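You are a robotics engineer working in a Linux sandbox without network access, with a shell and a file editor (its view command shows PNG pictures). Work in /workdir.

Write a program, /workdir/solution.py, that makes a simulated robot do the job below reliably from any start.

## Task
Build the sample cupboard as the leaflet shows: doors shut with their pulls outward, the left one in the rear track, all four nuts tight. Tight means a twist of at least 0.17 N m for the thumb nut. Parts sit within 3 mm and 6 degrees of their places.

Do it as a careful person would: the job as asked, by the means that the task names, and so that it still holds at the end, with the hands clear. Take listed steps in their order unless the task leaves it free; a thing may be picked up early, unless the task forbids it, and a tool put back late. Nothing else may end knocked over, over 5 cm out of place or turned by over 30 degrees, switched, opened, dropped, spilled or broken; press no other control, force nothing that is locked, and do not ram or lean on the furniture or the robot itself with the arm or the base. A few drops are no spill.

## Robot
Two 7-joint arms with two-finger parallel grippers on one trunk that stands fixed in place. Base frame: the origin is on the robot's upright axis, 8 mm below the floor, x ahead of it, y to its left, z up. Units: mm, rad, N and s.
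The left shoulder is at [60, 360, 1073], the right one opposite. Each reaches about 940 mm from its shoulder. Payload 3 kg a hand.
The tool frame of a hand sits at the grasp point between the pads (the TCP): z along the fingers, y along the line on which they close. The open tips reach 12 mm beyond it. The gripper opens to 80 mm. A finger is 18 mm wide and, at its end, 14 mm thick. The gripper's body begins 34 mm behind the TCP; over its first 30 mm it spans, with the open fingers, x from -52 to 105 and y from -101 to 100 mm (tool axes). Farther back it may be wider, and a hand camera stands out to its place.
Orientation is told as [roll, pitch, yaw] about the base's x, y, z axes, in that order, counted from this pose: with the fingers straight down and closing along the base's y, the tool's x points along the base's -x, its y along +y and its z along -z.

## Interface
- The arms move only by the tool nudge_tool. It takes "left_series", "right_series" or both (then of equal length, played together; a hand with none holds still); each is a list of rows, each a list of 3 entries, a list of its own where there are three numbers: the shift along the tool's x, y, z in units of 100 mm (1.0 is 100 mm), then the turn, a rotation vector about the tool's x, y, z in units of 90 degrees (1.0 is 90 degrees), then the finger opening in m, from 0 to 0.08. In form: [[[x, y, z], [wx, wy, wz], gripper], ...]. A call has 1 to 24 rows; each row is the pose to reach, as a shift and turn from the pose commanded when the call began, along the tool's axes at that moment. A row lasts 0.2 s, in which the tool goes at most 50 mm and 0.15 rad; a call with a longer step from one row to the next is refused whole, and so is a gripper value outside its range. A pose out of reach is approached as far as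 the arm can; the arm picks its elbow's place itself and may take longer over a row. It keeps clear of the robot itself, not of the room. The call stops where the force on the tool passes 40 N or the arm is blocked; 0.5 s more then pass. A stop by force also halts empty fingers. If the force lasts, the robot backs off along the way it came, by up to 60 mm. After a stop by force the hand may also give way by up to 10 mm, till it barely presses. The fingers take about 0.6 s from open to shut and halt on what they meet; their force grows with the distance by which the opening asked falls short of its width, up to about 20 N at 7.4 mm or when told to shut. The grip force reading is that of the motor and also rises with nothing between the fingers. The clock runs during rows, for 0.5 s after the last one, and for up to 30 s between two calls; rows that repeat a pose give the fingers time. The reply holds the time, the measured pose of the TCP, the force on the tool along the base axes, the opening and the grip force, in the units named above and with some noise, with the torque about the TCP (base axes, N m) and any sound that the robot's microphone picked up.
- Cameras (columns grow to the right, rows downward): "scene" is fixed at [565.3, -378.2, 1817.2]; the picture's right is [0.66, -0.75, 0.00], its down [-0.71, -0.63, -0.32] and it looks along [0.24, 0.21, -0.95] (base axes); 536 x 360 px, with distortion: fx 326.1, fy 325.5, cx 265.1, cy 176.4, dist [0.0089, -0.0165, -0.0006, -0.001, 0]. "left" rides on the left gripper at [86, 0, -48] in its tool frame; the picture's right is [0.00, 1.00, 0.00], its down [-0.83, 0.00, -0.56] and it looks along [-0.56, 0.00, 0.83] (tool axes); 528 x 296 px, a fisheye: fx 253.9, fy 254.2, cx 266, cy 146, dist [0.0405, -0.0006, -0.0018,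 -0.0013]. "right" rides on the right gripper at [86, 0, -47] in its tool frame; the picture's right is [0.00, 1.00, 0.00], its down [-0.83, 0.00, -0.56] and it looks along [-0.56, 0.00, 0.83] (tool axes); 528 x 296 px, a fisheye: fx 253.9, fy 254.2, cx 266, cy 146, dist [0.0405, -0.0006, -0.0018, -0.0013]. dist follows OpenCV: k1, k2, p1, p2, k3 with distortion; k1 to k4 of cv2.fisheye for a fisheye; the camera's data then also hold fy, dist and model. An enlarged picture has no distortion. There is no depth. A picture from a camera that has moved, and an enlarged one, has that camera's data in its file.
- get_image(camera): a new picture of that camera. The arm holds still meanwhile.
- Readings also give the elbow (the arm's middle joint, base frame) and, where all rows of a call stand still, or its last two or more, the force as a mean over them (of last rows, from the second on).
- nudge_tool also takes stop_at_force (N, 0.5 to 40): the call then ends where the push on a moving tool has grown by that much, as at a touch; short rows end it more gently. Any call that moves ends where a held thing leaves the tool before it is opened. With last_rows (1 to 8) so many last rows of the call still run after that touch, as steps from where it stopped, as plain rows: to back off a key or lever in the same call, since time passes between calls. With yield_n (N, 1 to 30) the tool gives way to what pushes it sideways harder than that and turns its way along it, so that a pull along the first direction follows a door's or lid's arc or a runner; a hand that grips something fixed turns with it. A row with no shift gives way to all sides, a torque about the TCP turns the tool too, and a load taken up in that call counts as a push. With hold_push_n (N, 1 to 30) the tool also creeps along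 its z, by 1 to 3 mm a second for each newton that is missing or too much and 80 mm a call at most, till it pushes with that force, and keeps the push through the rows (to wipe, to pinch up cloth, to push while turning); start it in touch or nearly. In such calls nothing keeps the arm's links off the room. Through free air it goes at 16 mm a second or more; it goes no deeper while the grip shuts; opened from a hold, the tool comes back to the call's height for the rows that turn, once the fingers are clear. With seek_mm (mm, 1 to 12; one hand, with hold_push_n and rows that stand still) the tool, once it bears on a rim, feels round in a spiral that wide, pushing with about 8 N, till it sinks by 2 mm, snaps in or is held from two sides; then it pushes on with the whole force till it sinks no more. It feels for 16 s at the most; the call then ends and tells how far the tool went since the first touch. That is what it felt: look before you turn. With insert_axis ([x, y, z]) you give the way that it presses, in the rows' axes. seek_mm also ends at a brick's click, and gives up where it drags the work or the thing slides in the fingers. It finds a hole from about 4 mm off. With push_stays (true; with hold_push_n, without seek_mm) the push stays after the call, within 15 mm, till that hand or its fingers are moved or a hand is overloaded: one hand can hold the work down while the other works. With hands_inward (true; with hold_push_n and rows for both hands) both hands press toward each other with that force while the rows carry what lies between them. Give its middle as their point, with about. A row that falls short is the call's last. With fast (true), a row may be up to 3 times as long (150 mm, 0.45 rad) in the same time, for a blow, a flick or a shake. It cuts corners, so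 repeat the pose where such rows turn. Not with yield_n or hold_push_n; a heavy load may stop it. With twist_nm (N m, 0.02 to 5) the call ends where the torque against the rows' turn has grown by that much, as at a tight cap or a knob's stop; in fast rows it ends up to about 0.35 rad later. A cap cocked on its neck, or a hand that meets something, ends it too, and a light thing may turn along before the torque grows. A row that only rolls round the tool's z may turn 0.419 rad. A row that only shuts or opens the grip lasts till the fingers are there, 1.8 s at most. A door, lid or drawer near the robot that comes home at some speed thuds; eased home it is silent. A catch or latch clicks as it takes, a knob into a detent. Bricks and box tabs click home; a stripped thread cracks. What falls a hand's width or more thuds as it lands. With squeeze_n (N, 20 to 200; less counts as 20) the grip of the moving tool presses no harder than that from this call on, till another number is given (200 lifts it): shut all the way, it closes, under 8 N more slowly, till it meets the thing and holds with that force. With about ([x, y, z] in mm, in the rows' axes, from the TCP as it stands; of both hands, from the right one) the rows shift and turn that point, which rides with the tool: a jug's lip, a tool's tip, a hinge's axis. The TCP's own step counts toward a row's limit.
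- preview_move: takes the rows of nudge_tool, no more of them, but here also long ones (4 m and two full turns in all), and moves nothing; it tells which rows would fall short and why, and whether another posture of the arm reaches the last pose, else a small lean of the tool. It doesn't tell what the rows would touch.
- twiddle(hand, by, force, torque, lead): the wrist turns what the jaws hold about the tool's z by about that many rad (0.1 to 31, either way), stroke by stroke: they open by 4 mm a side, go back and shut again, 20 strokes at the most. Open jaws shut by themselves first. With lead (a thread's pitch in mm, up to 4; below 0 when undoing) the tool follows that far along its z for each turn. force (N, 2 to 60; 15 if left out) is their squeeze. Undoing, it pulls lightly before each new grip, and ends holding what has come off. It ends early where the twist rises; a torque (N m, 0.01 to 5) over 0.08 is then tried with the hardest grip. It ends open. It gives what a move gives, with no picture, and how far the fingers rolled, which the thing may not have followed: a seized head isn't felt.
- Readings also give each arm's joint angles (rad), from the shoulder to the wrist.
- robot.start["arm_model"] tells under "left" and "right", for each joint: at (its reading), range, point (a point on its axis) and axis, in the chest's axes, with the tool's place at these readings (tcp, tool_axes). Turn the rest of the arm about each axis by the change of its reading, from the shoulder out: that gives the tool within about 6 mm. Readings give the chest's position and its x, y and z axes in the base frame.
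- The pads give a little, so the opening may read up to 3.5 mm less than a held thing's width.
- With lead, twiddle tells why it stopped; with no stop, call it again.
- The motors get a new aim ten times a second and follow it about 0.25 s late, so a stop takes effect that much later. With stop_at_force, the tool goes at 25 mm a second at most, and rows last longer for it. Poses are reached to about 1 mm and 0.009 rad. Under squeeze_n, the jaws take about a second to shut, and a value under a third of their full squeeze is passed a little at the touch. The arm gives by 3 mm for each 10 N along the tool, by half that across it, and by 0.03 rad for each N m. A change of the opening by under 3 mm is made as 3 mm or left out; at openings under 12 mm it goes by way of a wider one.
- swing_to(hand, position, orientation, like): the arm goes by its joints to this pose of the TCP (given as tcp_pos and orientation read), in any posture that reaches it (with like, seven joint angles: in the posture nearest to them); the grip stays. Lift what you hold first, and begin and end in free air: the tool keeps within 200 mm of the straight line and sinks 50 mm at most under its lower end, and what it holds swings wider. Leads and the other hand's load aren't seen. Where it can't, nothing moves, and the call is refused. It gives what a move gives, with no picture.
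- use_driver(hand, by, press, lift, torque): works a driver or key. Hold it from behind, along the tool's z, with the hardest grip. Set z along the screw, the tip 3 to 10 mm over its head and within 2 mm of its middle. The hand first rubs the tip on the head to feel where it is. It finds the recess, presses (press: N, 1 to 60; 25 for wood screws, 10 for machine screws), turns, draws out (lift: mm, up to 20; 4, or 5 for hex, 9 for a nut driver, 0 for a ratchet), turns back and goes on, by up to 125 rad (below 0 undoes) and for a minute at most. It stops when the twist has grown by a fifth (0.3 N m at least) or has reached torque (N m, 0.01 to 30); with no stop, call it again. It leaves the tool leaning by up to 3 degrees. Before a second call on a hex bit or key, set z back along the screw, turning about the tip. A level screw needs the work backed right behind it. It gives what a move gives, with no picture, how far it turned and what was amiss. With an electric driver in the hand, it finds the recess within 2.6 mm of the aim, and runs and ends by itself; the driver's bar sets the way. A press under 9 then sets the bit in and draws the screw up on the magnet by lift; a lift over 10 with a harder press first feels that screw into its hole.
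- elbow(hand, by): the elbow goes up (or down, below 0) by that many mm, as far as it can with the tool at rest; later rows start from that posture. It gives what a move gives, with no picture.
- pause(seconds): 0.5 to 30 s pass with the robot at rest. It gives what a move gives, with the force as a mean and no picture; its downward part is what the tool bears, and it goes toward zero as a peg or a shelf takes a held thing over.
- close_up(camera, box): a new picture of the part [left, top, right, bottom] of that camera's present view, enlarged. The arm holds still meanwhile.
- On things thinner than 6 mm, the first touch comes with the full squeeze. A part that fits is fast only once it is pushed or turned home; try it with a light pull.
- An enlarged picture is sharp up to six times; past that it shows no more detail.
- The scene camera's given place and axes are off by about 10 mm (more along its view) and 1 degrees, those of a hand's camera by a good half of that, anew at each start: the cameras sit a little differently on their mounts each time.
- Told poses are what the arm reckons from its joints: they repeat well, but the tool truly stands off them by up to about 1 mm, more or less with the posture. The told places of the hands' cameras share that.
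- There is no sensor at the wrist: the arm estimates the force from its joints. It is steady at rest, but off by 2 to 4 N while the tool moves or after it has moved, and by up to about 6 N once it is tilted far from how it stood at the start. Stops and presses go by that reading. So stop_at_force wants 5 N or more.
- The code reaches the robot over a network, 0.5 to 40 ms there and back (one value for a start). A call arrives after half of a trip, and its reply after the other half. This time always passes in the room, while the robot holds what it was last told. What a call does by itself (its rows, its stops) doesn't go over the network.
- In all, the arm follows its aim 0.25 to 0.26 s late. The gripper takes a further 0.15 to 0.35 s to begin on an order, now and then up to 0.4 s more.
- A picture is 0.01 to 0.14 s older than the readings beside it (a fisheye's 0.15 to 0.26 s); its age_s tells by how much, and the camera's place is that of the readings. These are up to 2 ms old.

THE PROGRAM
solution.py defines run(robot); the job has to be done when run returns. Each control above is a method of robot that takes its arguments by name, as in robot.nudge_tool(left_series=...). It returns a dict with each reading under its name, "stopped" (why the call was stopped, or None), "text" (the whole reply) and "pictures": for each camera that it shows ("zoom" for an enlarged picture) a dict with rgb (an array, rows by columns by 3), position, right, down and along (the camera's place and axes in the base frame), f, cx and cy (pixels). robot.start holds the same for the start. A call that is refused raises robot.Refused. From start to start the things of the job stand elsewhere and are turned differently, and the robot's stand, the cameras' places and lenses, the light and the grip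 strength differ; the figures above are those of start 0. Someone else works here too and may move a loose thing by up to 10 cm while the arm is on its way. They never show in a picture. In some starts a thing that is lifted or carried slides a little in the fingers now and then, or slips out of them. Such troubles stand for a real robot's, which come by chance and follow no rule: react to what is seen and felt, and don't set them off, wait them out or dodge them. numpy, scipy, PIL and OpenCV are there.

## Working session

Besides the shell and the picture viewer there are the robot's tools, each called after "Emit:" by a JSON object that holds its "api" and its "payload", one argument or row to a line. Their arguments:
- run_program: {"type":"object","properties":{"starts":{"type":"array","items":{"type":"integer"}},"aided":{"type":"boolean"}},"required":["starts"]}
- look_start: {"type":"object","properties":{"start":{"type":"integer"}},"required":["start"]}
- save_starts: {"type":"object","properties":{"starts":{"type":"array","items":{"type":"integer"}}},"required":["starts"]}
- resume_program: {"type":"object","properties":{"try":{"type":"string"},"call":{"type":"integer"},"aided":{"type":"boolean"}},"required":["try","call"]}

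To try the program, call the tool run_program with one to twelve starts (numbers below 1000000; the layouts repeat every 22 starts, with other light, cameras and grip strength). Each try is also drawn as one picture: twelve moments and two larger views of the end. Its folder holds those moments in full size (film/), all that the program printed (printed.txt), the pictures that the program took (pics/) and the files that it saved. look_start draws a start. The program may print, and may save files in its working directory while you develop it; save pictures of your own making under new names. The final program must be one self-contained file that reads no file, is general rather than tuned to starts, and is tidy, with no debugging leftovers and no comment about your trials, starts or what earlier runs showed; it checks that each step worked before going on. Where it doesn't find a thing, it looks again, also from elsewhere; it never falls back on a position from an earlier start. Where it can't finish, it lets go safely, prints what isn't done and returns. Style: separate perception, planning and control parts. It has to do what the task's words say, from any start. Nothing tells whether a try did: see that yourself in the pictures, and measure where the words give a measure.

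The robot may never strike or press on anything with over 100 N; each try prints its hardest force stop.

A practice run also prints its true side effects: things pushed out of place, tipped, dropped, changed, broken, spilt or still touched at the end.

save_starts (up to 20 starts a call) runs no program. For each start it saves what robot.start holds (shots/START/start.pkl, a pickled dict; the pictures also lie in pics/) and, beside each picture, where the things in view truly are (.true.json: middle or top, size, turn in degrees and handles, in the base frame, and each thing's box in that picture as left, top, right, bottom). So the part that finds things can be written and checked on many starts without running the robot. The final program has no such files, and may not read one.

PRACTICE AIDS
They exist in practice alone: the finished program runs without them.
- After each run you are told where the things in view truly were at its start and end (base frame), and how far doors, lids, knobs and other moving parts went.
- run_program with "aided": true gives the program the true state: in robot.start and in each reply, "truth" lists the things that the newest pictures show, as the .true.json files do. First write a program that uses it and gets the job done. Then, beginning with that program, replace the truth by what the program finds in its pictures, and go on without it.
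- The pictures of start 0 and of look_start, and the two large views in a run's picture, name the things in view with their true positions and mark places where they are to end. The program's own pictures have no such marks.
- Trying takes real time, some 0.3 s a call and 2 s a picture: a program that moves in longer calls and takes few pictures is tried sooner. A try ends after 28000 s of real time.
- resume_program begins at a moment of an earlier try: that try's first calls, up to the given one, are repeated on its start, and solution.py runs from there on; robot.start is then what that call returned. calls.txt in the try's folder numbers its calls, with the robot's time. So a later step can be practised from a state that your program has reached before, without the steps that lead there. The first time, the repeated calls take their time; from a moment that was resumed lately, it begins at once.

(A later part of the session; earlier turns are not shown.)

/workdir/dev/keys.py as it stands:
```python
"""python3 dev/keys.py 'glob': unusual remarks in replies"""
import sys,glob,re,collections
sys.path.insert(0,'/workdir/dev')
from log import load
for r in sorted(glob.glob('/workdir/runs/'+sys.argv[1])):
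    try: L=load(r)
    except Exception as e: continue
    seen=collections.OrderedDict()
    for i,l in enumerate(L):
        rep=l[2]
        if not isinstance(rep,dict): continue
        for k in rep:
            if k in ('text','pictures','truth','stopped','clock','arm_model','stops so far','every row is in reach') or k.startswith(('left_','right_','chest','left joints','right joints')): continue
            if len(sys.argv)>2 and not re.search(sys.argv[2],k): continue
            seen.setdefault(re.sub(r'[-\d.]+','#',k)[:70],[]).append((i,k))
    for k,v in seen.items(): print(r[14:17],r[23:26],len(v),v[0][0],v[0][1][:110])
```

```bash
cd /workdir && cat src/16_cupboard.py | sed -n 1,177p; cat dev/offsets.py; cat dev/vis.py; ls -l --time-style=full-iso runs/044_start233/*.pkl | awk '{print $7,$9}' | sort | sed -n '1p;$p'; ls -l --time-style=full-iso runs/044_start244/*.pkl | awk '{print $7,$9}' | sort | sed -n '1p;$p'; ls -l --time-style=full-iso runs/052_start245/job*.pkl | awk '{print substr($7,1,8),$9}' | sort
```

```text
# ======================================================================
# The cupboard and the workplace
# ======================================================================

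SAG = 15.0              # how far a part may have slid down in the fingers
THREAD = 6.5            # how far a nut is screwed down its rod
TOLERANCE = (2.7, 0.1)  # how far a fitted part may be off its place, and turned
AJAR = 1.8              # a door that stands so far open isn't shut


class Trouble(Exception):
    """A step didn't work out."""


class Missing(Trouble):
    """A part isn't where it should be."""

    def __init__(self, part, how="isn't where it was"):
        super().__init__(f"the {part.shape.name} {how}")
        self.part = part


class Slipped(Missing):
    """A part has left the fingers."""


@dataclass(eq=False)
class Seat:
    """A part's place on the base.

    depth is how far the part goes down in its close fit, and posts are the seats
    of the posts whose slots guide it. It goes down slide mm along its x from its
    place, and is let go drop mm over it. A door leans by give mm when it is pressed.
    """
    name: str
    shape: Shape
    pose: np.ndarray
    depth: float
    posts: tuple = ()
    slide: float = 0.0
    drop: float = 0.0
    give: float = 0.0

    @property
    def hover(self):
        """The height, a little over the rods, at which the part waits to be measured."""
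        return ROD_TIP + 12 + SAG - self.pose[2, 3]


CORNERS = ("rear left", "rear right", "front left", "front right")
POST_SEATS = [Seat(f"{name} post", POST, at(x + 0.3 * np.sign(x), y + 0.3 * np.sign(y), FLOOR), 14, drop=8)
              for name, (x, y) in zip(CORNERS, ROD_PLACES)]
BACK_SEAT = Seat("back panel", BACK, at(0, 55, FLOOR), POST_HEIGHT, tuple(POST_SEATS[:2]))
SIDE_SEATS = [Seat(f"{name} side panel", SIDE, at(135 * s, 0, FLOOR, -s * np.pi / 2), POST_HEIGHT,
                   tuple(POST_SEATS[k::2]), drop=10) for k, (name, s) in enumerate(zip(SIDES, SIGNS))]
DIVIDER_SEAT = Seat("divider", DIVIDER, at(0, -0.8, FLOOR, np.pi / 2), 15)
SHELF_SEAT = Seat("shelf", SHELF, at(0, 0, FLOOR + 68.3), POST_HEIGHT - 68.3, drop=11)
DOOR_SEATS = [Seat("left door", DOOR, at(-57.8, -49.2, FLOOR + 2), 18, slide=4, give=1.5),
              Seat("right door", DOOR, at(57.8, -60.8, FLOOR + 2, np.pi), 18, slide=4, give=3.5)]
TOP_SEAT = Seat("top", TOP, at(0, 0, FLOOR + POST_HEIGHT), ROD_TIP - FLOOR - POST_HEIGHT)
NUT_SEATS = [Seat(f"{name} nut", NUT, at(x, y, ROOF), ROD_TIP - ROOF, drop=THREAD - 0.5)
             for name, (x, y) in zip(CORNERS, ROD_PLACES)]
STEPS = [POST_SEATS, [BACK_SEAT], SIDE_SEATS, [DIVIDER_SEAT], [SHELF_SEAT],
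         DOOR_SEATS[:1], DOOR_SEATS[1:], [TOP_SEAT], NUT_SEATS]


def is_in_place(part, frame, play=0.0):
    """Whether a part that is seen at frame is at its supposed pose, or up to play mm over it."""
    if frame is None:
        return False
    miss = apply(frame, part.shape.middle) - part.middle
    miss[2] -= np.clip(miss[2], 0, play)
    return np.linalg.norm(miss) < TOLERANCE[0] and distance(part.pose, frame)[1] < TOLERANCE[1]


TABLE = Shape("table", [block((0, 900), (-2500, 0), (-40, -1))])
WALL = Shape("wall", [block((-900, 900), (-12, 100), (-700, 1200))])
CLUTTER = Shape("clutter", [block((0, 900), (-900, -35), (0, 60))])


class Scene:
    """What is known of the things on the table."""

    def __init__(self, base):
        self.base = base
        self.table = base.pose[2, 3]
        self.room = []          # the table, the wall at its left end and whatever lies right of the kit
        self.fixtures = []      # things that are no part of the cupboard
        self.loose = []         # parts that are still to go in
        self.fitted = {}        # the part in each seat

    @property
    def cupboard(self):
        return [self.base, *self.fitted.values()]

    @property
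    def things(self):
        return [*self.cupboard, *self.loose, *self.fixtures]

    @property
    def obstacles(self):
        return self.things + self.room

    @property
    def corner(self):
        """The table's front left corner, x pointing to its back."""
        return self.room[0].pose

    @property
    def extent(self):
        """The corners of all the things."""
        return np.concatenate([thing.corners for thing in self.things])

    def furnish(self, corner):
        """Sets up the room round the kit; to the right of it, the table isn't known to be free."""
        right = apply(inverse(corner), self.extent)[:, 1].min()
        self.room = [Body(TABLE, corner), Body(WALL, corner), Body(CLUTTER, corner @ at(y=right))]

    def edge_gap(self, body):
        """How far a body keeps from the table's front edge."""
        return apply(inverse(self.corner), body.corners)[:, 0].min()

    def is_over_base(self, body):
        return self.base.spans(body.middle)

    def is_on_table(self, body):
        """Whether a body stands upright on the bare table."""
        return body.pose[2, 3] < self.table + 4

    def spots_round(self, point, reach):
        """A grid of points a little over the table, and over the cupboard once that has its top."""
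        shifts = itertools.product(range(-reach, reach + 1, 30), repeat=2)
        spots = (np.r_[point[:2] + shift, self.table + 20] for shift in shifts)
        return np.array([spot + ROOF * UP * (TOP_SEAT in self.fitted and self.base.spans(spot))
                         for spot in spots if self.room[0].spans(spot)])

    def spare(self, shape):
        return [part for part in self.loose if part.shape is shape]

    def fit(self, seat, part):
        self.loose.remove(part)
        self.fitted[seat] = part

    def unfit(self, seat, frame):
        """Takes note that the part for a seat isn't in it, but at frame."""
        self.loose.append(self.fitted.pop(seat))
        self.loose[-1].pose = frame

    def group_of(self, body):
        """The bodies that move with this one; the first carries the others."""
        groups = [[carrier, *[part for part in self.loose if carrier.carries(part)]]
                  for carrier in self.fixtures if carrier.shape in (RACK, STAND)]
        return next((group for group in [self.cupboard, *groups] if body in group), [body])

    def note(self, body, frame):
        """Takes note that a body is at frame; its group has slid along with it."""
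        group = self.group_of(body)
        shift = frame @ inverse(body.pose)
        if body is not group[0]:
            shift = at(*frame[:2, 3], yaw=yaw_of(shift)) @ at(*-body.pose[:2, 3])
        for member in group:
            member.pose = shift @ member.pose
        body.pose = frame

    def place_of(self, seat):
        """The pose in which a part goes down into its seat."""
        place = self.base.pose @ seat.pose
        if not seat.posts:
            return place
        mouths = []
        for post in (self.fitted[post_seat] for post_seat in seat.posts):
            slots = [(10.4 * x, 10.4 * y, POST_HEIGHT) for x, y in ((1, 0), (0, 1), (-1, 0), (0, -1))]
            mouths.append(min(apply(inverse(place) @ post.pose, slots), key=lambda mouth: abs(mouth[0])))
        middle, run = np.mean(mouths, axis=0), mouths[1] - mouths[0]
        return place @ at(*middle[:2], yaw=np.arctan(run[1] / run[0]))


exec(open('/workdir/dev/vis.py').read())
import collections
R=collections.defaultdict(list)
for r in sorted(sum((glob.glob('runs/'+a) for a in sys.argv[1:]),[])):
    L=load(r); acc=collections.defaultdict(list)
    for _,_,rep in L[-420:]:
        T=isinstance(rep,dict) and rep.get('truth')
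        b=[t for t in T or [] if t['name']=='cupboard base']
        if not b: continue
        B=inverse(at(*b[0]['centre'],np.radians(b[0]['yaw'])))
        for t in T:
            if t['name'] in NAMES and t['name'] not in ('cupboard base','thumb nut'):
                p=apply(B,t['centre']); seat=min((s for st in STEPS for s in st if s.shape is NAMES[t['name']]),key=lambda s:np.hypot(*(apply(s.pose,s.shape.middle)-p)[:2]))
                acc[seat.name].append((p-apply(seat.pose,seat.shape.middle))[:2])
    for k,v in acc.items():
        if np.hypot(*v[-1])<10: R[k].append(v[-1])
for k,v in R.items(): v=np.array(v); print(k,len(v),'mean',v.mean(0),'sd',v.std(0),'max %.1f'%np.hypot(*v.T).max())
print([(k,i,np.round(x,1)) for k,v in R.items() for i,x in enumerate(v) if np.hypot(*x)>2.3])
import os
os.environ['OMP_NUM_THREADS']=os.environ['OPENBLAS_NUM_THREADS']='1'
import glob
RESUME=None
for f in sorted(glob.glob('/workdir/src/*.py'))+['/workdir/dev/hooks.py']: exec(compile(open(f).read(),f,'exec'))
07:06:22.409607708 runs/044_start233/job_0082.pkl
07:49:46.774386916 runs/044_start233/log.pkl
07:05:59.749658638 runs/044_start244/job_0075.pkl
07:49:22.230981299 runs/044_start244/log.pkl
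11:19:23 runs/052_start245/job_0082.pkl
11:24:08 runs/052_start245/job_0216.pkl
11:25:30 runs/052_start245/job_0267.pkl
11:26:51 runs/052_start245/job_0313.pkl
11:28:09 runs/052_start245/job_0370.pkl
11:30:15 runs/052_start245/job_0415.pkl
11:31:05 runs/052_start245/job_0452.pkl
11:32:04 runs/052_start245/job_0498.pkl
11:33:04 runs/052_start245/job_0543.pkl
11:33:47 runs/052_start245/job_0584.pkl
11:34:38 runs/052_start245/job_0627.pkl
11:35:34 runs/052_start245/job_0676.pkl
11:36:31 runs/052_start245/job_0734.pkl
11:42:10 runs/052_start245/job_0861.pkl
11:50:00 runs/052_start245/job_1002.pkl
11:58:45 runs/052_start245/job_1170.pkl
12:06:33 runs/052_start245/job_1319.pkl
```

Emit:
{"api": "run_program", "payload": {
  "starts": [246,247,248,249,250,251,252,253,254,255,256,257],
  "aided": true
}}

```text
start 246: the program ran to its end; ended at 1960 s after 1287 calls; force stops 0; side effects: none; picture: runs/053_start246/film.png
truly, at the start (base frame, mm): cupboard base middle [593.0, -25.0, 831.0], turned -99.0 degrees; corner post middle [540.0, -276.0, 823.0], turned -96.0 degrees; corner post middle [600.0, -282.0, 823.0], turned -96.0 degrees; corner post middle [659.0, -288.0, 823.0], turned -96.0 degrees; corner post middle [719.0, -295.0, 823.0], turned -96.0 degrees; back panel middle [826.0, 248.0, 820.0], turned -103.0 degrees; side panel middle [681.0, 200.0, 820.0], turned -103.0 degrees; sliding door middle [720.0, 337.0, 818.0], turned -103.0 degrees; side panel middle [741.0, 186.0, 820.0], turned -103.0 degrees; sliding door middle [780.0, 323.0, 818.0], turned -103.0 degrees; divider panel middle [638.0, 262.0, 789.0], turned -103.0 degrees; lipped shelf middle [747.0, -78.0, 758.0], turned -109.0 degrees; cupboard top middle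 [564.0, -409.0, 779.0], turned 173.0 degrees; thumb nut middle [487.0, 155.0, 754.0], turned 82.0 degrees; thumb nut middle [486.0, 4.0, 754.0], turned -20.0 degrees; thumb nut middle [462.0, -140.0, 754.0], turned 84.0 degrees
truly, at the end (base frame, mm): cupboard base middle [508.0, -9.0, 831.0], turned -103.0 degrees; corner post middle [532.0, -152.0, 827.0], turned -101.0 degrees; corner post middle [425.0, -128.0, 827.0], turned -13.0 degrees; corner post middle [591.0, 111.0, 827.0], turned -12.0 degrees; corner post middle [484.0, 135.0, 827.0], turned -14.0 degrees; back panel middle [562.0, -20.0, 827.0], turned -103.0 degrees; side panel middle [536.0, 117.0, 827.0], turned -13.0 degrees; sliding door middle [472.0, 58.0, 827.0], turned -103.0 degrees; side panel middle [480.0, -135.0, 827.0], turned 167.0 degrees; sliding door middle [436.0, -51.0, 827.0], turned 77.0 degrees; divider panel middle [507.0, -9.0, 796.0], turned 167.0 degrees; lipped shelf middle [508.0, -8.0, 843.0], turned -102.0 degrees; cupboard top middle [508.0, -9.0, 911.0], turned -103.0 degrees; thumb nut middle [591.0, 111.0, 910.0], turned 52.0 degrees; thumb nut middle [425.0, -128.0, 910.0], turned -96.0 degrees; thumb nut middle [484.0, 135.0, 910.0], turned -108.0 degrees
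The cupboard is built.

start 247: the program ran to its end; ended at 1906 s after 1282 calls; force stops 0; side effects: none; picture: runs/053_start247/film.png
truly, at the start (base frame, mm): cupboard base middle [577.0, -193.0, 816.0], turned -102.0 degrees; corner post middle [400.0, -384.0, 809.0], turned -101.0 degrees; corner post middle [459.0, -396.0, 809.0], turned -101.0 degrees; corner post middle [517.0, -408.0, 809.0], turned -101.0 degrees; corner post middle [576.0, -420.0, 809.0], turned -101.0 degrees; back panel middle [743.0, 140.0, 805.0], turned -88.0 degrees; side panel middle [616.0, 56.0, 805.0], turned -88.0 degrees; sliding door middle [617.0, 198.0, 804.0], turned -88.0 degrees; side panel middle [678.0, 58.0, 805.0], turned -88.0 degrees; sliding door middle [679.0, 200.0, 804.0], turned -88.0 degrees; divider panel middle [558.0, 105.0, 775.0], turned -88.0 degrees; lipped shelf middle [721.0, -264.0, 744.0], turned -110.0 degrees; cupboard top middle [497.0, -563.0, 765.0], turned 170.0 degrees; thumb nut middle [484.0, -64.0, 740.0], turned 52.0 degrees; thumb nut middle [485.0, -125.0, 740.0], turned -92.0 degrees; thumb nut middle [429.0, -192.0, 740.0], turned -162.0 degrees
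truly, at the end (base frame, mm): cupboard base middle [479.0, -171.0, 816.0], turned -102.0 degrees; corner post middle [561.0, -50.0, 813.0], turned -12.0 degrees; corner post middle [453.0, -27.0, 813.0], turned -102.0 degrees; corner post middle [504.0, -314.0, 813.0], turned -103.0 degrees; corner post middle [397.0, -291.0, 813.0], turned -103.0 degrees; back panel middle [533.0, -183.0, 812.0], turned -102.0 degrees; side panel middle [506.0, -45.0, 812.0], turned -12.0 degrees; sliding door middle [443.0, -104.0, 813.0], turned -102.0 degrees; side panel middle [452.0, -297.0, 812.0], turned 168.0 degrees; sliding door middle [407.0, -214.0, 813.0], turned 78.0 degrees; divider panel middle [479.0, -170.0, 782.0], turned 168.0 degrees; lipped shelf middle [478.0, -169.0, 828.0], turned -102.0 degrees; cupboard top middle [480.0, -170.0, 897.0], turned -102.0 degrees; thumb nut middle [504.0, -314.0, 896.0], turned -114.0 degrees; thumb nut middle [397.0, -291.0, 896.0], turned -163.0 degrees; thumb nut middle [561.0, -50.0, 896.0], turned 174.0 degrees
The cupboard is built.

start 248: the program ran to its end; ended at 2059 s after 1480 calls; force stops 0; side effects: none; picture: runs/053_start248/film.png
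truly, at the start (base frame, mm): cupboard base middle [607.0, 161.0, 834.0], turned -81.0 degrees; corner post middle [569.0, -92.0, 826.0], turned -90.0 degrees; corner post middle [629.0, -92.0, 826.0], turned -90.0 degrees; corner post middle [689.0, -92.0, 826.0], turned -90.0 degrees; corner post middle [749.0, -92.0, 826.0], turned -90.0 degrees; back panel middle [695.0, 475.0, 823.0], turned -86.0 degrees; side panel middle [571.0, 385.0, 823.0], turned -86.0 degrees; sliding door middle [566.0, 527.0, 821.0], turned -86.0 degrees; side panel middle [633.0, 390.0, 823.0], turned -86.0 degrees; sliding door middle [628.0, 532.0, 821.0], turned -86.0 degrees; divider panel middle [511.0, 431.0, 792.0], turned -86.0 degrees; lipped shelf middle [738.0, 156.0, 761.0], turned -82.0 degrees; cupboard top middle [729.0, -235.0, 782.0], turned -165.0 degrees; thumb nut middle [446.0, 233.0, 757.0], turned 169.0 degrees; thumb nut middle [466.0, 184.0, 757.0], turned -20.0 degrees; thumb nut middle [419.0, 168.0, 757.0], turned -85.0 degrees
truly, at the end (base frame, mm): cupboard base middle [485.0, 124.0, 834.0], turned -79.0 degrees; corner post middle [564.0, 1.0, 830.0], turned -79.0 degrees; corner post middle [406.0, 247.0, 830.0], turned -170.0 degrees; corner post middle [514.0, 267.0, 830.0], turned 10.0 degrees; corner post middle [455.0, -19.0, 830.0], turned -80.0 degrees; back panel middle [539.0, 133.0, 830.0], turned -79.0 degrees; side panel middle [509.0, -3.0, 830.0], turned -169.0 degrees; sliding door middle [435.0, 56.0, 830.0], turned 100.0 degrees; side panel middle [462.0, 251.0, 830.0], turned 10.0 degrees; sliding door middle [426.0, 171.0, 830.0], turned -79.0 degrees; divider panel middle [484.0, 123.0, 799.0], turned -169.0 degrees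; lipped shelf middle [486.0, 124.0, 846.0], turned -80.0 degrees; cupboard top middle [486.0, 125.0, 914.0], turned -80.0 degrees; thumb nut middle [514.0, 267.0, 913.0], turned 129.0 degrees; thumb nut middle [564.0, 1.0, 913.0], turned -27.0 degrees; thumb nut middle [406.0, 247.0, 913.0], turned 180.0 degrees
The cupboard is built.

start 249: the program ran to its end; ended at 1967 s after 1330 calls; force stops 0; side effects: none; picture: runs/053_start249/film.png
truly, at the start (base frame, mm): cupboard base middle [627.0, 83.0, 827.0], turned -77.0 degrees; corner post middle [585.0, -166.0, 819.0], turned -71.0 degrees; corner post middle [642.0, -146.0, 819.0], turned -71.0 degrees; corner post middle [699.0, -126.0, 819.0], turned -71.0 degrees; corner post middle [755.0, -107.0, 819.0], turned -71.0 degrees; back panel middle [592.0, 455.0, 816.0], turned -62.0 degrees; side panel middle [515.0, 323.0, 816.0], turned -62.0 degrees; sliding door middle [453.0, 451.0, 814.0], turned -62.0 degrees; side panel middle [570.0, 352.0, 816.0], turned -62.0 degrees; sliding door middle [508.0, 480.0, 814.0], turned -62.0 degrees; divider panel middle [442.0, 340.0, 785.0], turned -62.0 degrees; lipped shelf middle [753.0, 129.0, 754.0], turned -80.0 degrees; cupboard top middle [711.0, -289.0, 775.0], turned -173.0 degrees; thumb nut middle [485.0, 212.0, 750.0], turned 128.0 degrees; thumb nut middle [477.0, 150.0, 750.0], turned -124.0 degrees; thumb nut middle [496.0, 92.0, 750.0], turned 72.0 degrees
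truly, at the end (base frame, mm): cupboard base middle [522.0, 61.0, 827.0], turned -78.0 degrees; corner post middle [548.0, 204.0, 823.0], turned 14.0 degrees; corner post middle [604.0, -60.0, 823.0], turned -78.0 degrees; corner post middle [496.0, -83.0, 823.0], turned 11.0 degrees; corner post middle [440.0, 181.0, 823.0], turned 11.0 degrees; back panel middle [576.0, 73.0, 823.0], turned -78.0 degrees; side panel middle [550.0, -66.0, 823.0], turned -168.0 degrees; sliding door middle [474.0, -8.0, 823.0], turned 102.0 degrees; side panel middle [495.0, 186.0, 823.0], turned 12.0 degrees; sliding door middle [462.0, 106.0, 823.0], turned -78.0 degrees; divider panel middle [521.0, 60.0, 792.0], turned -168.0 degrees; lipped shelf middle [523.0, 60.0, 839.0], turned 102.0 degrees; cupboard top middle [522.0, 61.0, 907.0], turned -78.0 degrees; thumb nut middle [548.0, 204.0, 906.0], turned -157.0 degrees; thumb nut middle [496.0, -83.0, 906.0], turned -93.0 degrees; thumb nut middle [440.0, 181.0, 906.0], turned 58.0 degrees
The cupboard is built.

start 250: the program ran to its end; ended at 2083 s after 1322 calls; force stops 0; side effects: none; picture: runs/053_start250/film.png
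truly, at the start (base frame, mm): cupboard base middle [725.0, 74.0, 817.0], turned -86.0 degrees; corner post middle [653.0, -151.0, 809.0], turned -85.0 degrees; corner post middle [713.0, -146.0, 809.0], turned -85.0 degrees; corner post middle [772.0, -141.0, 809.0], turned -85.0 degrees; corner post middle [832.0, -135.0, 809.0], turned -85.0 degrees; back panel middle [860.0, 422.0, 806.0], turned -95.0 degrees; side panel middle [724.0, 353.0, 806.0], turned -95.0 degrees; sliding door middle [742.0, 494.0, 804.0], turned -95.0 degrees; side panel middle [786.0, 348.0, 806.0], turned -95.0 degrees; sliding door middle [804.0, 489.0, 804.0], turned -95.0 degrees; divider panel middle [672.0, 408.0, 775.0], turned -95.0 degrees; lipped shelf middle [857.0, 120.0, 744.0], turned -86.0 degrees; cupboard top middle [759.0, -263.0, 765.0], turned -177.0 degrees; thumb nut middle [596.0, 240.0, 740.0], turned -115.0 degrees; thumb nut middle [611.0, 133.0, 740.0], turned -79.0 degrees; thumb nut middle [556.0, 61.0, 740.0], turned 10.0 degrees
truly, at the end (base frame, mm): cupboard base middle [602.0, 65.0, 817.0], turned -86.0 degrees; corner post middle [647.0, 204.0, 813.0], turned 5.0 degrees; corner post middle [668.0, -66.0, 813.0], turned -84.0 degrees; corner post middle [537.0, 195.0, 813.0], turned 4.0 degrees; corner post middle [558.0, -75.0, 813.0], turned -175.0 degrees; back panel middle [658.0, 69.0, 813.0], turned -86.0 degrees; side panel middle [593.0, 193.0, 813.0], turned 5.0 degrees; sliding door middle [549.0, 118.0, 813.0], turned -86.0 degrees; side panel middle [613.0, -64.0, 813.0], turned -175.0 degrees; sliding door middle [546.0, 2.0, 813.0], turned 95.0 degrees; divider panel middle [603.0, 64.0, 782.0], turned -175.0 degrees; lipped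 shelf middle [604.0, 64.0, 829.0], turned -85.0 degrees; cupboard top middle [603.0, 65.0, 897.0], turned -85.0 degrees; thumb nut middle [668.0, -66.0, 896.0], turned -168.0 degrees; thumb nut middle [647.0, 204.0, 896.0], turned 140.0 degrees; thumb nut middle [537.0, 195.0, 896.0], turned -4.0 degrees
The cupboard is built.

start 251: the program ran to its end; ended at 1949 s after 1312 calls; force stops 0; side effects: none; picture: runs/053_start251/film.png
truly, at the start (base frame, mm): cupboard base middle [740.0, -52.0, 815.0], turned -99.0 degrees; corner post middle [625.0, -262.0, 808.0], turned -97.0 degrees; corner post middle [684.0, -269.0, 808.0], turned -97.0 degrees; corner post middle [744.0, -277.0, 808.0], turned -97.0 degrees; corner post middle [803.0, -285.0, 808.0], turned -97.0 degrees; back panel middle [901.0, 294.0, 804.0], turned -86.0 degrees; side panel middle [777.0, 205.0, 804.0], turned -86.0 degrees; sliding door middle [773.0, 347.0, 803.0], turned -86.0 degrees; side panel middle [839.0, 210.0, 804.0], turned -86.0 degrees; sliding door middle [835.0, 352.0, 803.0], turned -86.0 degrees; divider panel middle [718.0, 251.0, 774.0], turned -86.0 degrees; lipped shelf middle [903.0, -89.0, 743.0], turned -95.0 degrees; cupboard top middle [731.0, -468.0, 764.0], turned -178.0 degrees; thumb nut middle [586.0, 51.0, 739.0], turned -34.0 degrees; thumb nut middle [604.0, -7.0, 739.0], turned 101.0 degrees; thumb nut middle [612.0, -102.0, 739.0], turned -83.0 degrees
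truly, at the end (base frame, mm): cupboard base middle [646.0, -23.0, 815.0], turned -96.0 degrees; corner post middle [688.0, -162.0, 812.0], turned -6.0 degrees; corner post middle [578.0, -152.0, 812.0], turned -95.0 degrees; corner post middle [714.0, 106.0, 812.0], turned 84.0 degrees; corner post middle [605.0, 118.0, 812.0], turned -96.0 degrees; back panel middle [701.0, -28.0, 811.0], turned -96.0 degrees; side panel middle [634.0, -151.0, 811.0], turned 175.0 degrees; sliding door middle [603.0, 40.0, 812.0], turned -96.0 degrees; side panel middle [659.0, 106.0, 811.0], turned -6.0 degrees; sliding door middle [580.0, -74.0, 812.0], turned 84.0 degrees; divider panel middle [646.0, -23.0, 781.0], turned 175.0 degrees; lipped shelf middle [646.0, -23.0, 827.0], turned -96.0 degrees; cupboard top middle [646.0, -23.0, 896.0], turned -96.0 degrees; thumb nut middle [578.0, -152.0, 895.0], turned -64.0 degrees; thumb nut middle [688.0, -162.0, 895.0], turned -142.0 degrees; thumb nut middle [605.0, 117.0, 895.0], turned -62.0 degrees
The cupboard is built.

start 252: the program ran to its end; ended at 1874 s after 1215 calls; force stops 0; side effects: none; picture: runs/053_start252/film.png
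truly, at the start (base frame, mm): cupboard base middle [660.0, 159.0, 833.0], turned -81.0 degrees; corner post middle [681.0, -71.0, 826.0], turned -76.0 degrees; corner post middle [739.0, -56.0, 826.0], turned -76.0 degrees; corner post middle [797.0, -42.0, 826.0], turned -76.0 degrees; corner post middle [855.0, -27.0, 826.0], turned -76.0 degrees; back panel middle [735.0, 506.0, 822.0], turned -74.0 degrees; side panel middle [632.0, 392.0, 822.0], turned -74.0 degrees; sliding door middle [598.0, 530.0, 821.0], turned -74.0 degrees; side panel middle [692.0, 410.0, 822.0], turned -74.0 degrees; sliding door middle [658.0, 548.0, 821.0], turned -74.0 degrees; divider panel middle [565.0, 424.0, 792.0], turned -74.0 degrees; lipped shelf middle [802.0, 153.0, 761.0], turned -76.0 degrees; cupboard top middle [760.0, -257.0, 782.0], turned -161.0 degrees; thumb nut middle [465.0, 333.0, 757.0], turned -164.0 degrees; thumb nut middle [523.0, 104.0, 757.0], turned 81.0 degrees; thumb nut middle [564.0, 50.0, 757.0], turned -92.0 degrees
truly, at the end (base frame, mm): cupboard base middle [546.0, 117.0, 833.0], turned -81.0 degrees; corner post middle [472.0, 242.0, 830.0], turned 9.0 degrees; corner post middle [581.0, 259.0, 830.0], turned 9.0 degrees; corner post middle [512.0, -25.0, 830.0], turned 8.0 degrees; corner post middle [621.0, -8.0, 830.0], turned 10.0 degrees; back panel middle [601.0, 126.0, 829.0], turned -82.0 degrees; side panel middle [527.0, 244.0, 829.0], turned 9.0 degrees; sliding door middle [489.0, 167.0, 830.0], turned -81.0 degrees; side panel middle [566.0, -11.0, 829.0], turned -171.0 degrees; sliding door middle [495.0, 51.0, 830.0], turned 99.0 degrees; divider panel middle [546.0, 117.0, 799.0], turned -171.0 degrees; lipped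 shelf middle [547.0, 117.0, 845.0], turned -81.0 degrees; cupboard top middle [546.0, 118.0, 914.0], turned -81.0 degrees; thumb nut middle [580.0, 259.0, 913.0], turned -38.0 degrees; thumb nut middle [621.0, -8.0, 913.0], turned 22.0 degrees; thumb nut middle [512.0, -24.0, 913.0], turned -8.0 degrees
The cupboard is built.

start 253: the program ran to its end; ended at 911 s after 608 calls; force stops 0; side effects: none; picture: runs/053_start253/film.png
truly, at the start (base frame, mm): cupboard base middle [655.0, 217.0, 831.0], turned -76.0 degrees; corner post middle [651.0, 6.0, 823.0], turned -77.0 degrees; corner post middle [710.0, 20.0, 823.0], turned -77.0 degrees; corner post middle [768.0, 33.0, 823.0], turned -77.0 degrees; corner post middle [827.0, 46.0, 823.0], turned -77.0 degrees; back panel middle [685.0, 636.0, 820.0], turned -69.0 degrees; side panel middle [592.0, 515.0, 820.0], turned -69.0 degrees; sliding door middle [547.0, 649.0, 818.0], turned -69.0 degrees; side panel middle [650.0, 537.0, 820.0], turned -69.0 degrees; sliding door middle [604.0, 672.0, 818.0], turned -69.0 degrees; divider panel middle [522.0, 541.0, 789.0], turned -69.0 degrees; lipped shelf middle [849.0, 270.0, 758.0], turned -73.0 degrees; cupboard top middle [838.0, -119.0, 779.0], turned -157.0 degrees; thumb nut middle [588.0, 426.0, 754.0], turned -103.0 degrees; thumb nut middle [497.0, 281.0, 754.0], turned -37.0 degrees; thumb nut middle [539.0, 145.0, 754.0], turned 23.0 degrees
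truly, at the end (base frame, mm): cupboard base middle [563.0, 213.0, 831.0], turned -72.0 degrees; corner post middle [657.0, 101.0, 827.0], turned -72.0 degrees; corner post middle [574.0, 358.0, 827.0], turned -162.0 degrees; corner post middle [469.0, 324.0, 827.0], turned 18.0 degrees; corner post middle [552.0, 68.0, 827.0], turned 18.0 degrees; back panel middle [685.0, 567.0, 819.0], turned -68.0 degrees; side panel middle [618.0, 524.0, 820.0], turned -68.0 degrees; sliding door middle [570.0, 658.0, 818.0], turned -68.0 degrees; side panel middle [670.0, 546.0, 819.0], turned -68.0 degrees; sliding door middle [623.0, 680.0, 818.0], turned -68.0 degrees; divider panel middle [546.0, 548.0, 789.0], turned -68.0 degrees; lipped shelf middle [849.0, 270.0, 758.0], turned -73.0 degrees; cupboard top middle [838.0, -119.0, 779.0], turned -157.0 degrees; thumb nut middle [721.0, 411.0, 754.0], turned 50.0 degrees; thumb nut middle [743.0, 329.0, 754.0], turned -110.0 degrees; thumb nut middle [660.0, -59.0, 754.0], turned 41.0 degrees
Stopped, as the back panel isn't between the fingers. Not done: back panel, left side panel, right side panel, divider, shelf, left door, right door, top, rear left nut, rear right nut, front left nut, front right nut.

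start 254: the program ran to its end; ended at 1950 s after 1280 calls; force stops 0; side effects: none; picture: runs/053_start254/film.png
truly, at the start (base frame, mm): cupboard base middle [721.0, -90.0, 815.0], turned -100.0 degrees; corner post middle [598.0, -340.0, 807.0], turned -88.0 degrees; corner post middle [658.0, -337.0, 807.0], turned -88.0 degrees; corner post middle [718.0, -335.0, 807.0], turned -88.0 degrees; corner post middle [778.0, -332.0, 807.0], turned -88.0 degrees; back panel middle [848.0, 212.0, 804.0], turned -106.0 degrees; side panel middle [701.0, 172.0, 804.0], turned -106.0 degrees; sliding door middle [747.0, 306.0, 802.0], turned -106.0 degrees; side panel middle [761.0, 154.0, 804.0], turned -106.0 degrees; sliding door middle [806.0, 289.0, 802.0], turned -106.0 degrees; divider panel middle [661.0, 236.0, 773.0], turned -106.0 degrees; lipped shelf middle [864.0, -71.0, 742.0], turned -102.0 degrees; cupboard top middle [663.0, -515.0, 763.0], turned 162.0 degrees; thumb nut middle [625.0, 34.0, 738.0], turned -117.0 degrees; thumb nut middle [591.0, -27.0, 738.0], turned 56.0 degrees; thumb nut middle [606.0, -84.0, 738.0], turned 177.0 degrees
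truly, at the end (base frame, mm): cupboard base middle [613.0, -61.0, 815.0], turned -104.0 degrees; corner post middle [633.0, -206.0, 811.0], turned -15.0 degrees; corner post middle [700.0, 56.0, 811.0], turned 76.0 degrees; corner post middle [527.0, -178.0, 811.0], turned -104.0 degrees; corner post middle [594.0, 84.0, 811.0], turned -14.0 degrees; back panel middle [667.0, -75.0, 811.0], turned -104.0 degrees; side panel middle [581.0, -186.0, 811.0], turned 165.0 degrees; sliding door middle [580.0, 8.0, 811.0], turned -104.0 degrees; side panel middle [645.0, 64.0, 811.0], turned -15.0 degrees; sliding door middle [540.0, -101.0, 811.0], turned 76.0 degrees; divider panel middle [613.0, -61.0, 780.0], turned 166.0 degrees; lipped shelf middle [614.0, -61.0, 827.0], turned -104.0 degrees; cupboard top middle [614.0, -60.0, 895.0], turned -104.0 degrees; thumb nut middle [700.0, 56.0, 894.0], turned -10.0 degrees; thumb nut middle [633.0, -205.0, 894.0], turned -158.0 degrees; thumb nut middle [527.0, -178.0, 894.0], turned -132.0 degrees
The cupboard is built.

start 255: the program ran to its end; ended at 1878 s after 1275 calls; force stops 0; side effects: none; picture: runs/053_start255/film.png
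truly, at the start (base frame, mm): cupboard base middle [620.0, -87.0, 820.0], turned -88.0 degrees; corner post middle [534.0, -288.0, 812.0], turned -86.0 degrees; corner post middle [594.0, -284.0, 812.0], turned -86.0 degrees; corner post middle [654.0, -279.0, 812.0], turned -86.0 degrees; corner post middle [714.0, -275.0, 812.0], turned -86.0 degrees; back panel middle [706.0, 223.0, 809.0], turned -95.0 degrees; side panel middle [570.0, 155.0, 809.0], turned -95.0 degrees; sliding door middle [588.0, 296.0, 807.0], turned -95.0 degrees; side panel middle [632.0, 149.0, 809.0], turned -95.0 degrees; sliding door middle [649.0, 290.0, 807.0], turned -95.0 degrees; divider panel middle [518.0, 209.0, 778.0], turned -95.0 degrees; lipped shelf middle [747.0, -70.0, 747.0], turned -88.0 degrees; cupboard top middle [646.0, -480.0, 768.0], turned 165.0 degrees; thumb nut middle [464.0, -8.0, 743.0], turned 180.0 degrees; thumb nut middle [472.0, -56.0, 743.0], turned -6.0 degrees; thumb nut middle [462.0, -109.0, 743.0], turned 26.0 degrees
truly, at the end (base frame, mm): cupboard base middle [515.0, -70.0, 820.0], turned -96.0 degrees; corner post middle [556.0, -210.0, 816.0], turned -96.0 degrees; corner post middle [584.0, 59.0, 816.0], turned -6.0 degrees; corner post middle [474.0, 70.0, 816.0], turned -6.0 degrees; corner post middle [447.0, -199.0, 816.0], turned -6.0 degrees; back panel middle [570.0, -75.0, 816.0], turned -96.0 degrees; side panel middle [529.0, 58.0, 816.0], turned -6.0 degrees; sliding door middle [449.0, -121.0, 816.0], turned 84.0 degrees; side panel middle [503.0, -198.0, 816.0], turned 174.0 degrees; sliding door middle [473.0, -8.0, 816.0], turned -96.0 degrees; divider panel middle [515.0, -70.0, 785.0], turned 174.0 degrees;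 lipped shelf middle [516.0, -70.0, 832.0], turned -96.0 degrees; cupboard top middle [516.0, -71.0, 900.0], turned -96.0 degrees; thumb nut middle [584.0, 58.0, 899.0], turned 13.0 degrees; thumb nut middle [556.0, -210.0, 899.0], turned 3.0 degrees; thumb nut middle [446.0, -199.0, 899.0], turned -42.0 degrees
The cupboard is built.

start 256: the program ran to its end; ended at 1990 s after 1339 calls; force stops 0; side effects: none; picture: runs/053_start256/film.png
truly, at the start (base frame, mm): cupboard base middle [525.0, 20.0, 817.0], turned -82.0 degrees; corner post middle [464.0, -191.0, 809.0], turned -89.0 degrees; corner post middle [524.0, -189.0, 809.0], turned -89.0 degrees; corner post middle [584.0, -188.0, 809.0], turned -89.0 degrees; corner post middle [644.0, -186.0, 809.0], turned -89.0 degrees; back panel middle [577.0, 361.0, 806.0], turned -89.0 degrees; side panel middle [448.0, 279.0, 806.0], turned -89.0 degrees; sliding door middle [452.0, 421.0, 804.0], turned -89.0 degrees; side panel middle [510.0, 280.0, 806.0], turned -89.0 degrees; sliding door middle [514.0, 422.0, 804.0], turned -89.0 degrees; divider panel middle [392.0, 329.0, 775.0], turned -89.0 degrees; lipped shelf middle [669.0, 22.0, 744.0], turned -79.0 degrees; cupboard top middle [716.0, -347.0, 765.0], turned -151.0 degrees; thumb nut middle [372.0, 53.0, 740.0], turned 132.0 degrees; thumb nut middle [386.0, -23.0, 740.0], turned 88.0 degrees; thumb nut middle [386.0, -77.0, 740.0], turned -102.0 degrees
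truly, at the end (base frame, mm): cupboard base middle [426.0, 18.0, 817.0], turned -81.0 degrees; corner post middle [393.0, -125.0, 813.0], turned -80.0 degrees; corner post middle [502.0, -106.0, 813.0], turned -80.0 degrees; corner post middle [350.0, 142.0, 813.0], turned 9.0 degrees; corner post middle [459.0, 160.0, 813.0], turned 9.0 degrees; back panel middle [480.0, 26.0, 813.0], turned -81.0 degrees; side panel middle [406.0, 145.0, 813.0], turned 9.0 degrees; sliding door middle [376.0, -49.0, 813.0], turned 99.0 degrees; side panel middle [447.0, -109.0, 813.0], turned -170.0 degrees; sliding door middle [369.0, 65.0, 813.0], turned -81.0 degrees; divider panel middle [426.0, 17.0, 782.0], turned -171.0 degrees; lipped shelf middle [428.0, 19.0, 829.0], turned -81.0 degrees; cupboard top middle [427.0, 18.0, 897.0], turned -81.0 degrees; thumb nut middle [351.0, 142.0, 896.0], turned -150.0 degrees; thumb nut middle [502.0, -107.0, 896.0], turned -22.0 degrees; thumb nut middle [394.0, -124.0, 896.0], turned -143.0 degrees
The cupboard is built.

start 257: the program ran to its end; ended at 2487 s after 1613 calls; force stops 0; side effects: none; picture: runs/053_start257/film.png
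truly, at the start (base frame, mm): cupboard base middle [635.0, -122.0, 819.0], turned -96.0 degrees; corner post middle [468.0, -352.0, 811.0], turned -102.0 degrees; corner post middle [527.0, -364.0, 811.0], turned -102.0 degrees; corner post middle [586.0, -376.0, 811.0], turned -102.0 degrees; corner post middle [645.0, -388.0, 811.0], turned -102.0 degrees; back panel middle [747.0, 180.0, 808.0], turned -118.0 degrees; side panel middle [595.0, 171.0, 808.0], turned -118.0 degrees; sliding door middle [667.0, 293.0, 806.0], turned -118.0 degrees; side panel middle [650.0, 141.0, 808.0], turned -118.0 degrees; sliding door middle [722.0, 264.0, 806.0], turned -118.0 degrees; divider panel middle [569.0, 241.0, 777.0], turned -118.0 degrees; lipped shelf middle [762.0, -146.0, 746.0], turned -96.0 degrees; cupboard top middle [596.0, -509.0, 767.0], turned 174.0 degrees; thumb nut middle [531.0, -13.0, 742.0], turned -62.0 degrees; thumb nut middle [470.0, -117.0, 742.0], turned 158.0 degrees; thumb nut middle [441.0, -184.0, 742.0], turned -65.0 degrees
truly, at the end (base frame, mm): cupboard base middle [511.0, -69.0, 819.0], turned -99.0 degrees; corner post middle [545.0, -211.0, 815.0], turned -9.0 degrees; corner post middle [586.0, 56.0, 815.0], turned -9.0 degrees; corner post middle [477.0, 73.0, 815.0], turned -9.0 degrees; corner post middle [436.0, -194.0, 815.0], turned -9.0 degrees; back panel middle [565.0, -77.0, 815.0], turned -99.0 degrees; side panel middle [530.0, 59.0, 815.0], turned -9.0 degrees; sliding door middle [442.0, -116.0, 815.0], turned 81.0 degrees; side panel middle [491.0, -196.0, 815.0], turned 171.0 degrees; sliding door middle [471.0, -4.0, 815.0], turned -99.0 degrees; divider panel middle [509.0, -68.0, 784.0], turned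 171.0 degrees; lipped shelf middle [510.0, -69.0, 831.0], turned -99.0 degrees; cupboard top middle [512.0, -69.0, 899.0], turned -99.0 degrees; thumb nut middle [586.0, 56.0, 898.0], turned 126.0 degrees; thumb nut middle [436.0, -194.0, 898.0], turned 175.0 degrees; thumb nut middle [545.0, -211.0, 898.0], turned -92.0 degrees
The cupboard is built.
```

```bash
cd /workdir; for r in runs/053*; do echo == $r; W=150 dev/d $(basename $r) "TROUBLE|SLIP|SHORT|found|gaps" | head -30; done;  python3 dev/keys.py '053*' 'lean|ram|touch|struck|heard' | head -30; python3 dev/offsets.py '053*'
```

```text
== runs/053_start246
1281 gaps [np.float64(0.6), np.float64(1.1)]
== runs/053_start247
1276 gaps [np.float64(-0.3), np.float64(0.1)]
== runs/053_start248
1112 TROUBLE lower
1217 TROUBLE the front left nut doesn't sit right advance>finish>check
1472 gaps [np.float64(1.5), np.float64(0.4)]
== runs/053_start249
554 TROUBLE the shelf isn't where it was advance>fill>insert>take>grasp>measure
566 found shelf (752.2 129.0 742.1|-0.000 -0.002 y-79.78) (665.3 94.1 741.9|-0.000 -0.003 y99.63)
1321 gaps [np.float64(0.2), np.float64(0.6)]
== runs/053_start250
138 TROUBLE the thumb nut isn't where it was advance>make_room>put_aside>shift>take>grasp>measure
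153 found thumb nut (611.6 132.9 730.2|0.000 -0.000 y0.00) (609.5 191.9 734.4|-0.000 -0.000 y-0.00)
1316 gaps [np.float64(-0.6), np.float64(-0.1)]
== runs/053_start251
1306 gaps [np.float64(-0.8), np.float64(0.8)]
== runs/053_start252
1209 gaps [np.float64(-0.1), np.float64(0.2)]
== runs/053_start253
413 SLIP (662.6 504.9 947.3|0.001 -0.002 y-69.73) (684.9 637.0 755.1|-0.002 -0.002 y-68.93)
413 TROUBLE the back panel slipped out of the fingers advance>fill>insert>present>go><genexpr>>try_to_go>travel>follow><genexpr>>_drive>check_hold
434 found back panel (662.6 504.9 755.1|-0.002 -0.002 y-68.93) (672.3 561.4 756.8|-0.179 -0.071 y110.65)
442 TROUBLE the back panel isn't between the fingers advance>fill>insert>take>grasp
454 found in group back panel (671.1 560.6 755.5|-0.166 -0.061 y110.60) (673.4 561.9 755.8|-0.166 -0.060 y110.66)
462 TROUBLE the back panel isn't between the fingers advance>fill>insert>take>grasp
486 found in group back panel (671.4 561.6 755.2|-0.163 -0.068 y111.15) (671.1 565.4 755.2|-0.163 -0.074 y112.48)
494 TROUBLE the back panel isn't between the fingers advance>fill>insert>take>grasp
518 found in group back panel (675.1 563.5 755.4|-0.172 -0.073 y111.37) (681.7 562.6 755.6|-0.175 -0.067 y109.42)
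528 TROUBLE the back panel isn't between the fingers advance>fill>insert>take>grasp
547 found back panel (683.5 566.4 757.0|-0.206 -0.082 y111.60) (685.7 567.7 756.6|-0.178 -0.071 y111.67)
555 TROUBLE the back panel isn't between the fingers advance>fill>insert>take>grasp
566 found in group back panel (683.9 566.6 755.3|-0.162 -0.063 y111.58) (686.1 567.9 755.3|-0.166 -0.060 y112.29)
577 TROUBLE the back panel isn't between the fingers advance>fill>insert>take>grasp
588 found in group back panel (686.8 567.6 755.6|-0.162 -0.063 y111.67) (687.9 569.9 754.9|-0.164 -0.066 y112.94)
599 TROUBLE the back panel isn't between the fingers advance>fill>insert>take>grasp
== runs/053_start254
1272 gaps [np.float64(-1.6), np.float64(0.2)]
== runs/053_start255
350 SHORT left 0 11
1261 gaps [np.float64(-0.5), np.float64(0.2)]
== runs/053_start256
772 TROUBLE lower
1099 TROUBLE lower
1333 gaps [np.float64(0.6), np.float64(0.3)]
== runs/053_start257
115 SLIP (757.0 -324.5 759.6|0.002 -0.004 y-6.45) (499.0 -189.2 735.4|0.000 -0.000 y0.00)
115 TROUBLE the thumb nut slipped out of the fingers advance>make_room>put_aside>shift>set_down>sink>move>follow><genexpr>>_drive>check_hold
133 found thumb nut (757.0 -324.5 735.4|0.000 -0.000 y0.00) (753.4 -329.4 735.4|0.000 -0.000 y0.00)
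822 SLIP (667.7 -294.0 987.1|-0.002 0.001 y48.93) (724.6 -401.7 736.1|0.000 0.000 y38.63)
822 TROUBLE the thumb nut slipped out of the fingers advance>fill>insert>present>go><genexpr>>try_to_go>travel>follow><genexpr>>_drive>check_hold
876 found thumb nut (667.7 -294.0 736.1|0.000 0.000 y38.63) (784.0 -448.6 747.4|0.177 0.984 y86.20)
973 TROUBLE lower
1604 gaps [np.float64(0.0), np.float64(0.9)]
053 253 1 413 heard
053 257 1 822 heard
rear right post 12 mean [-0.31 -0.09] sd [0.64 0.8 ] max 1.8
front right post 12 mean [-0.17  0.37] sd [0.67 0.83] max 2.1
rear left post 12 mean [ 0.23 -0.2 ] sd [0.41 0.79] max 1.6
front left post 12 mean [0.24 0.23] sd [0.61 0.82] max 2.0
back panel 11 mean [-0.12  0.25] sd [0.78 0.48] max 1.5
left side panel 11 mean [0.18 0.1 ] sd [0.48 0.86] max 1.7
left door 11 mean [0.38 0.09] sd [0.97 0.51] max 2.5
right side panel 11 mean [0.06 0.54] sd [0.46 0.9 ] max 2.0
right door 11 mean [-0.32 -0.01] sd [0.64 0.61] max 1.4
divider 11 mean [0.2  0.35] sd [0.63 0.8 ] max 2.0
shelf 11 mean [-0.08  0.56] sd [0.81 1.05] max 2.2
top 11 mean [-0.29  0.63] sd [0.63 0.46] max 1.4
[('left door', 9, array([2.5, 0.3]))]
```

```bash
cd /workdir && awk '$1>=395 && $1<=500' runs/053_start253/dbg.txt | cut -c1-190 | head -70; ls runs/053_start253/film | head -20; ls runs/053_start253/pics | tail -30 | tr '\n' ' '
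```

```text
00_0s.png
01_27s.png
02_63s.png
03_107s.png
04_157s.png
05_223s.png
06_279s.png
07_400s.png
08_494s.png
09_609s.png
10_836s.png
11_911s.png
497_zoom.json 497_zoom.png 501_zoom.json 501_zoom.png 518_zoom.json 518_zoom.png 531_zoom.json 531_zoom.png 535_zoom.json 535_zoom.png 551_zoom.json 551_zoom.png 564_zoom.json 564_zoom.png 570_zoom.json 570_zoom.png 583_zoom.json 583_zoom.png 594_zoom.json 594_zoom.png 598_zoom.json 598_zoom.png 614_zoom.json 614_zoom.png 621_zoom.json 621_zoom.png 636_zoom.json 636_zoom.png 644_zoom.json 644_zoom.png 
```

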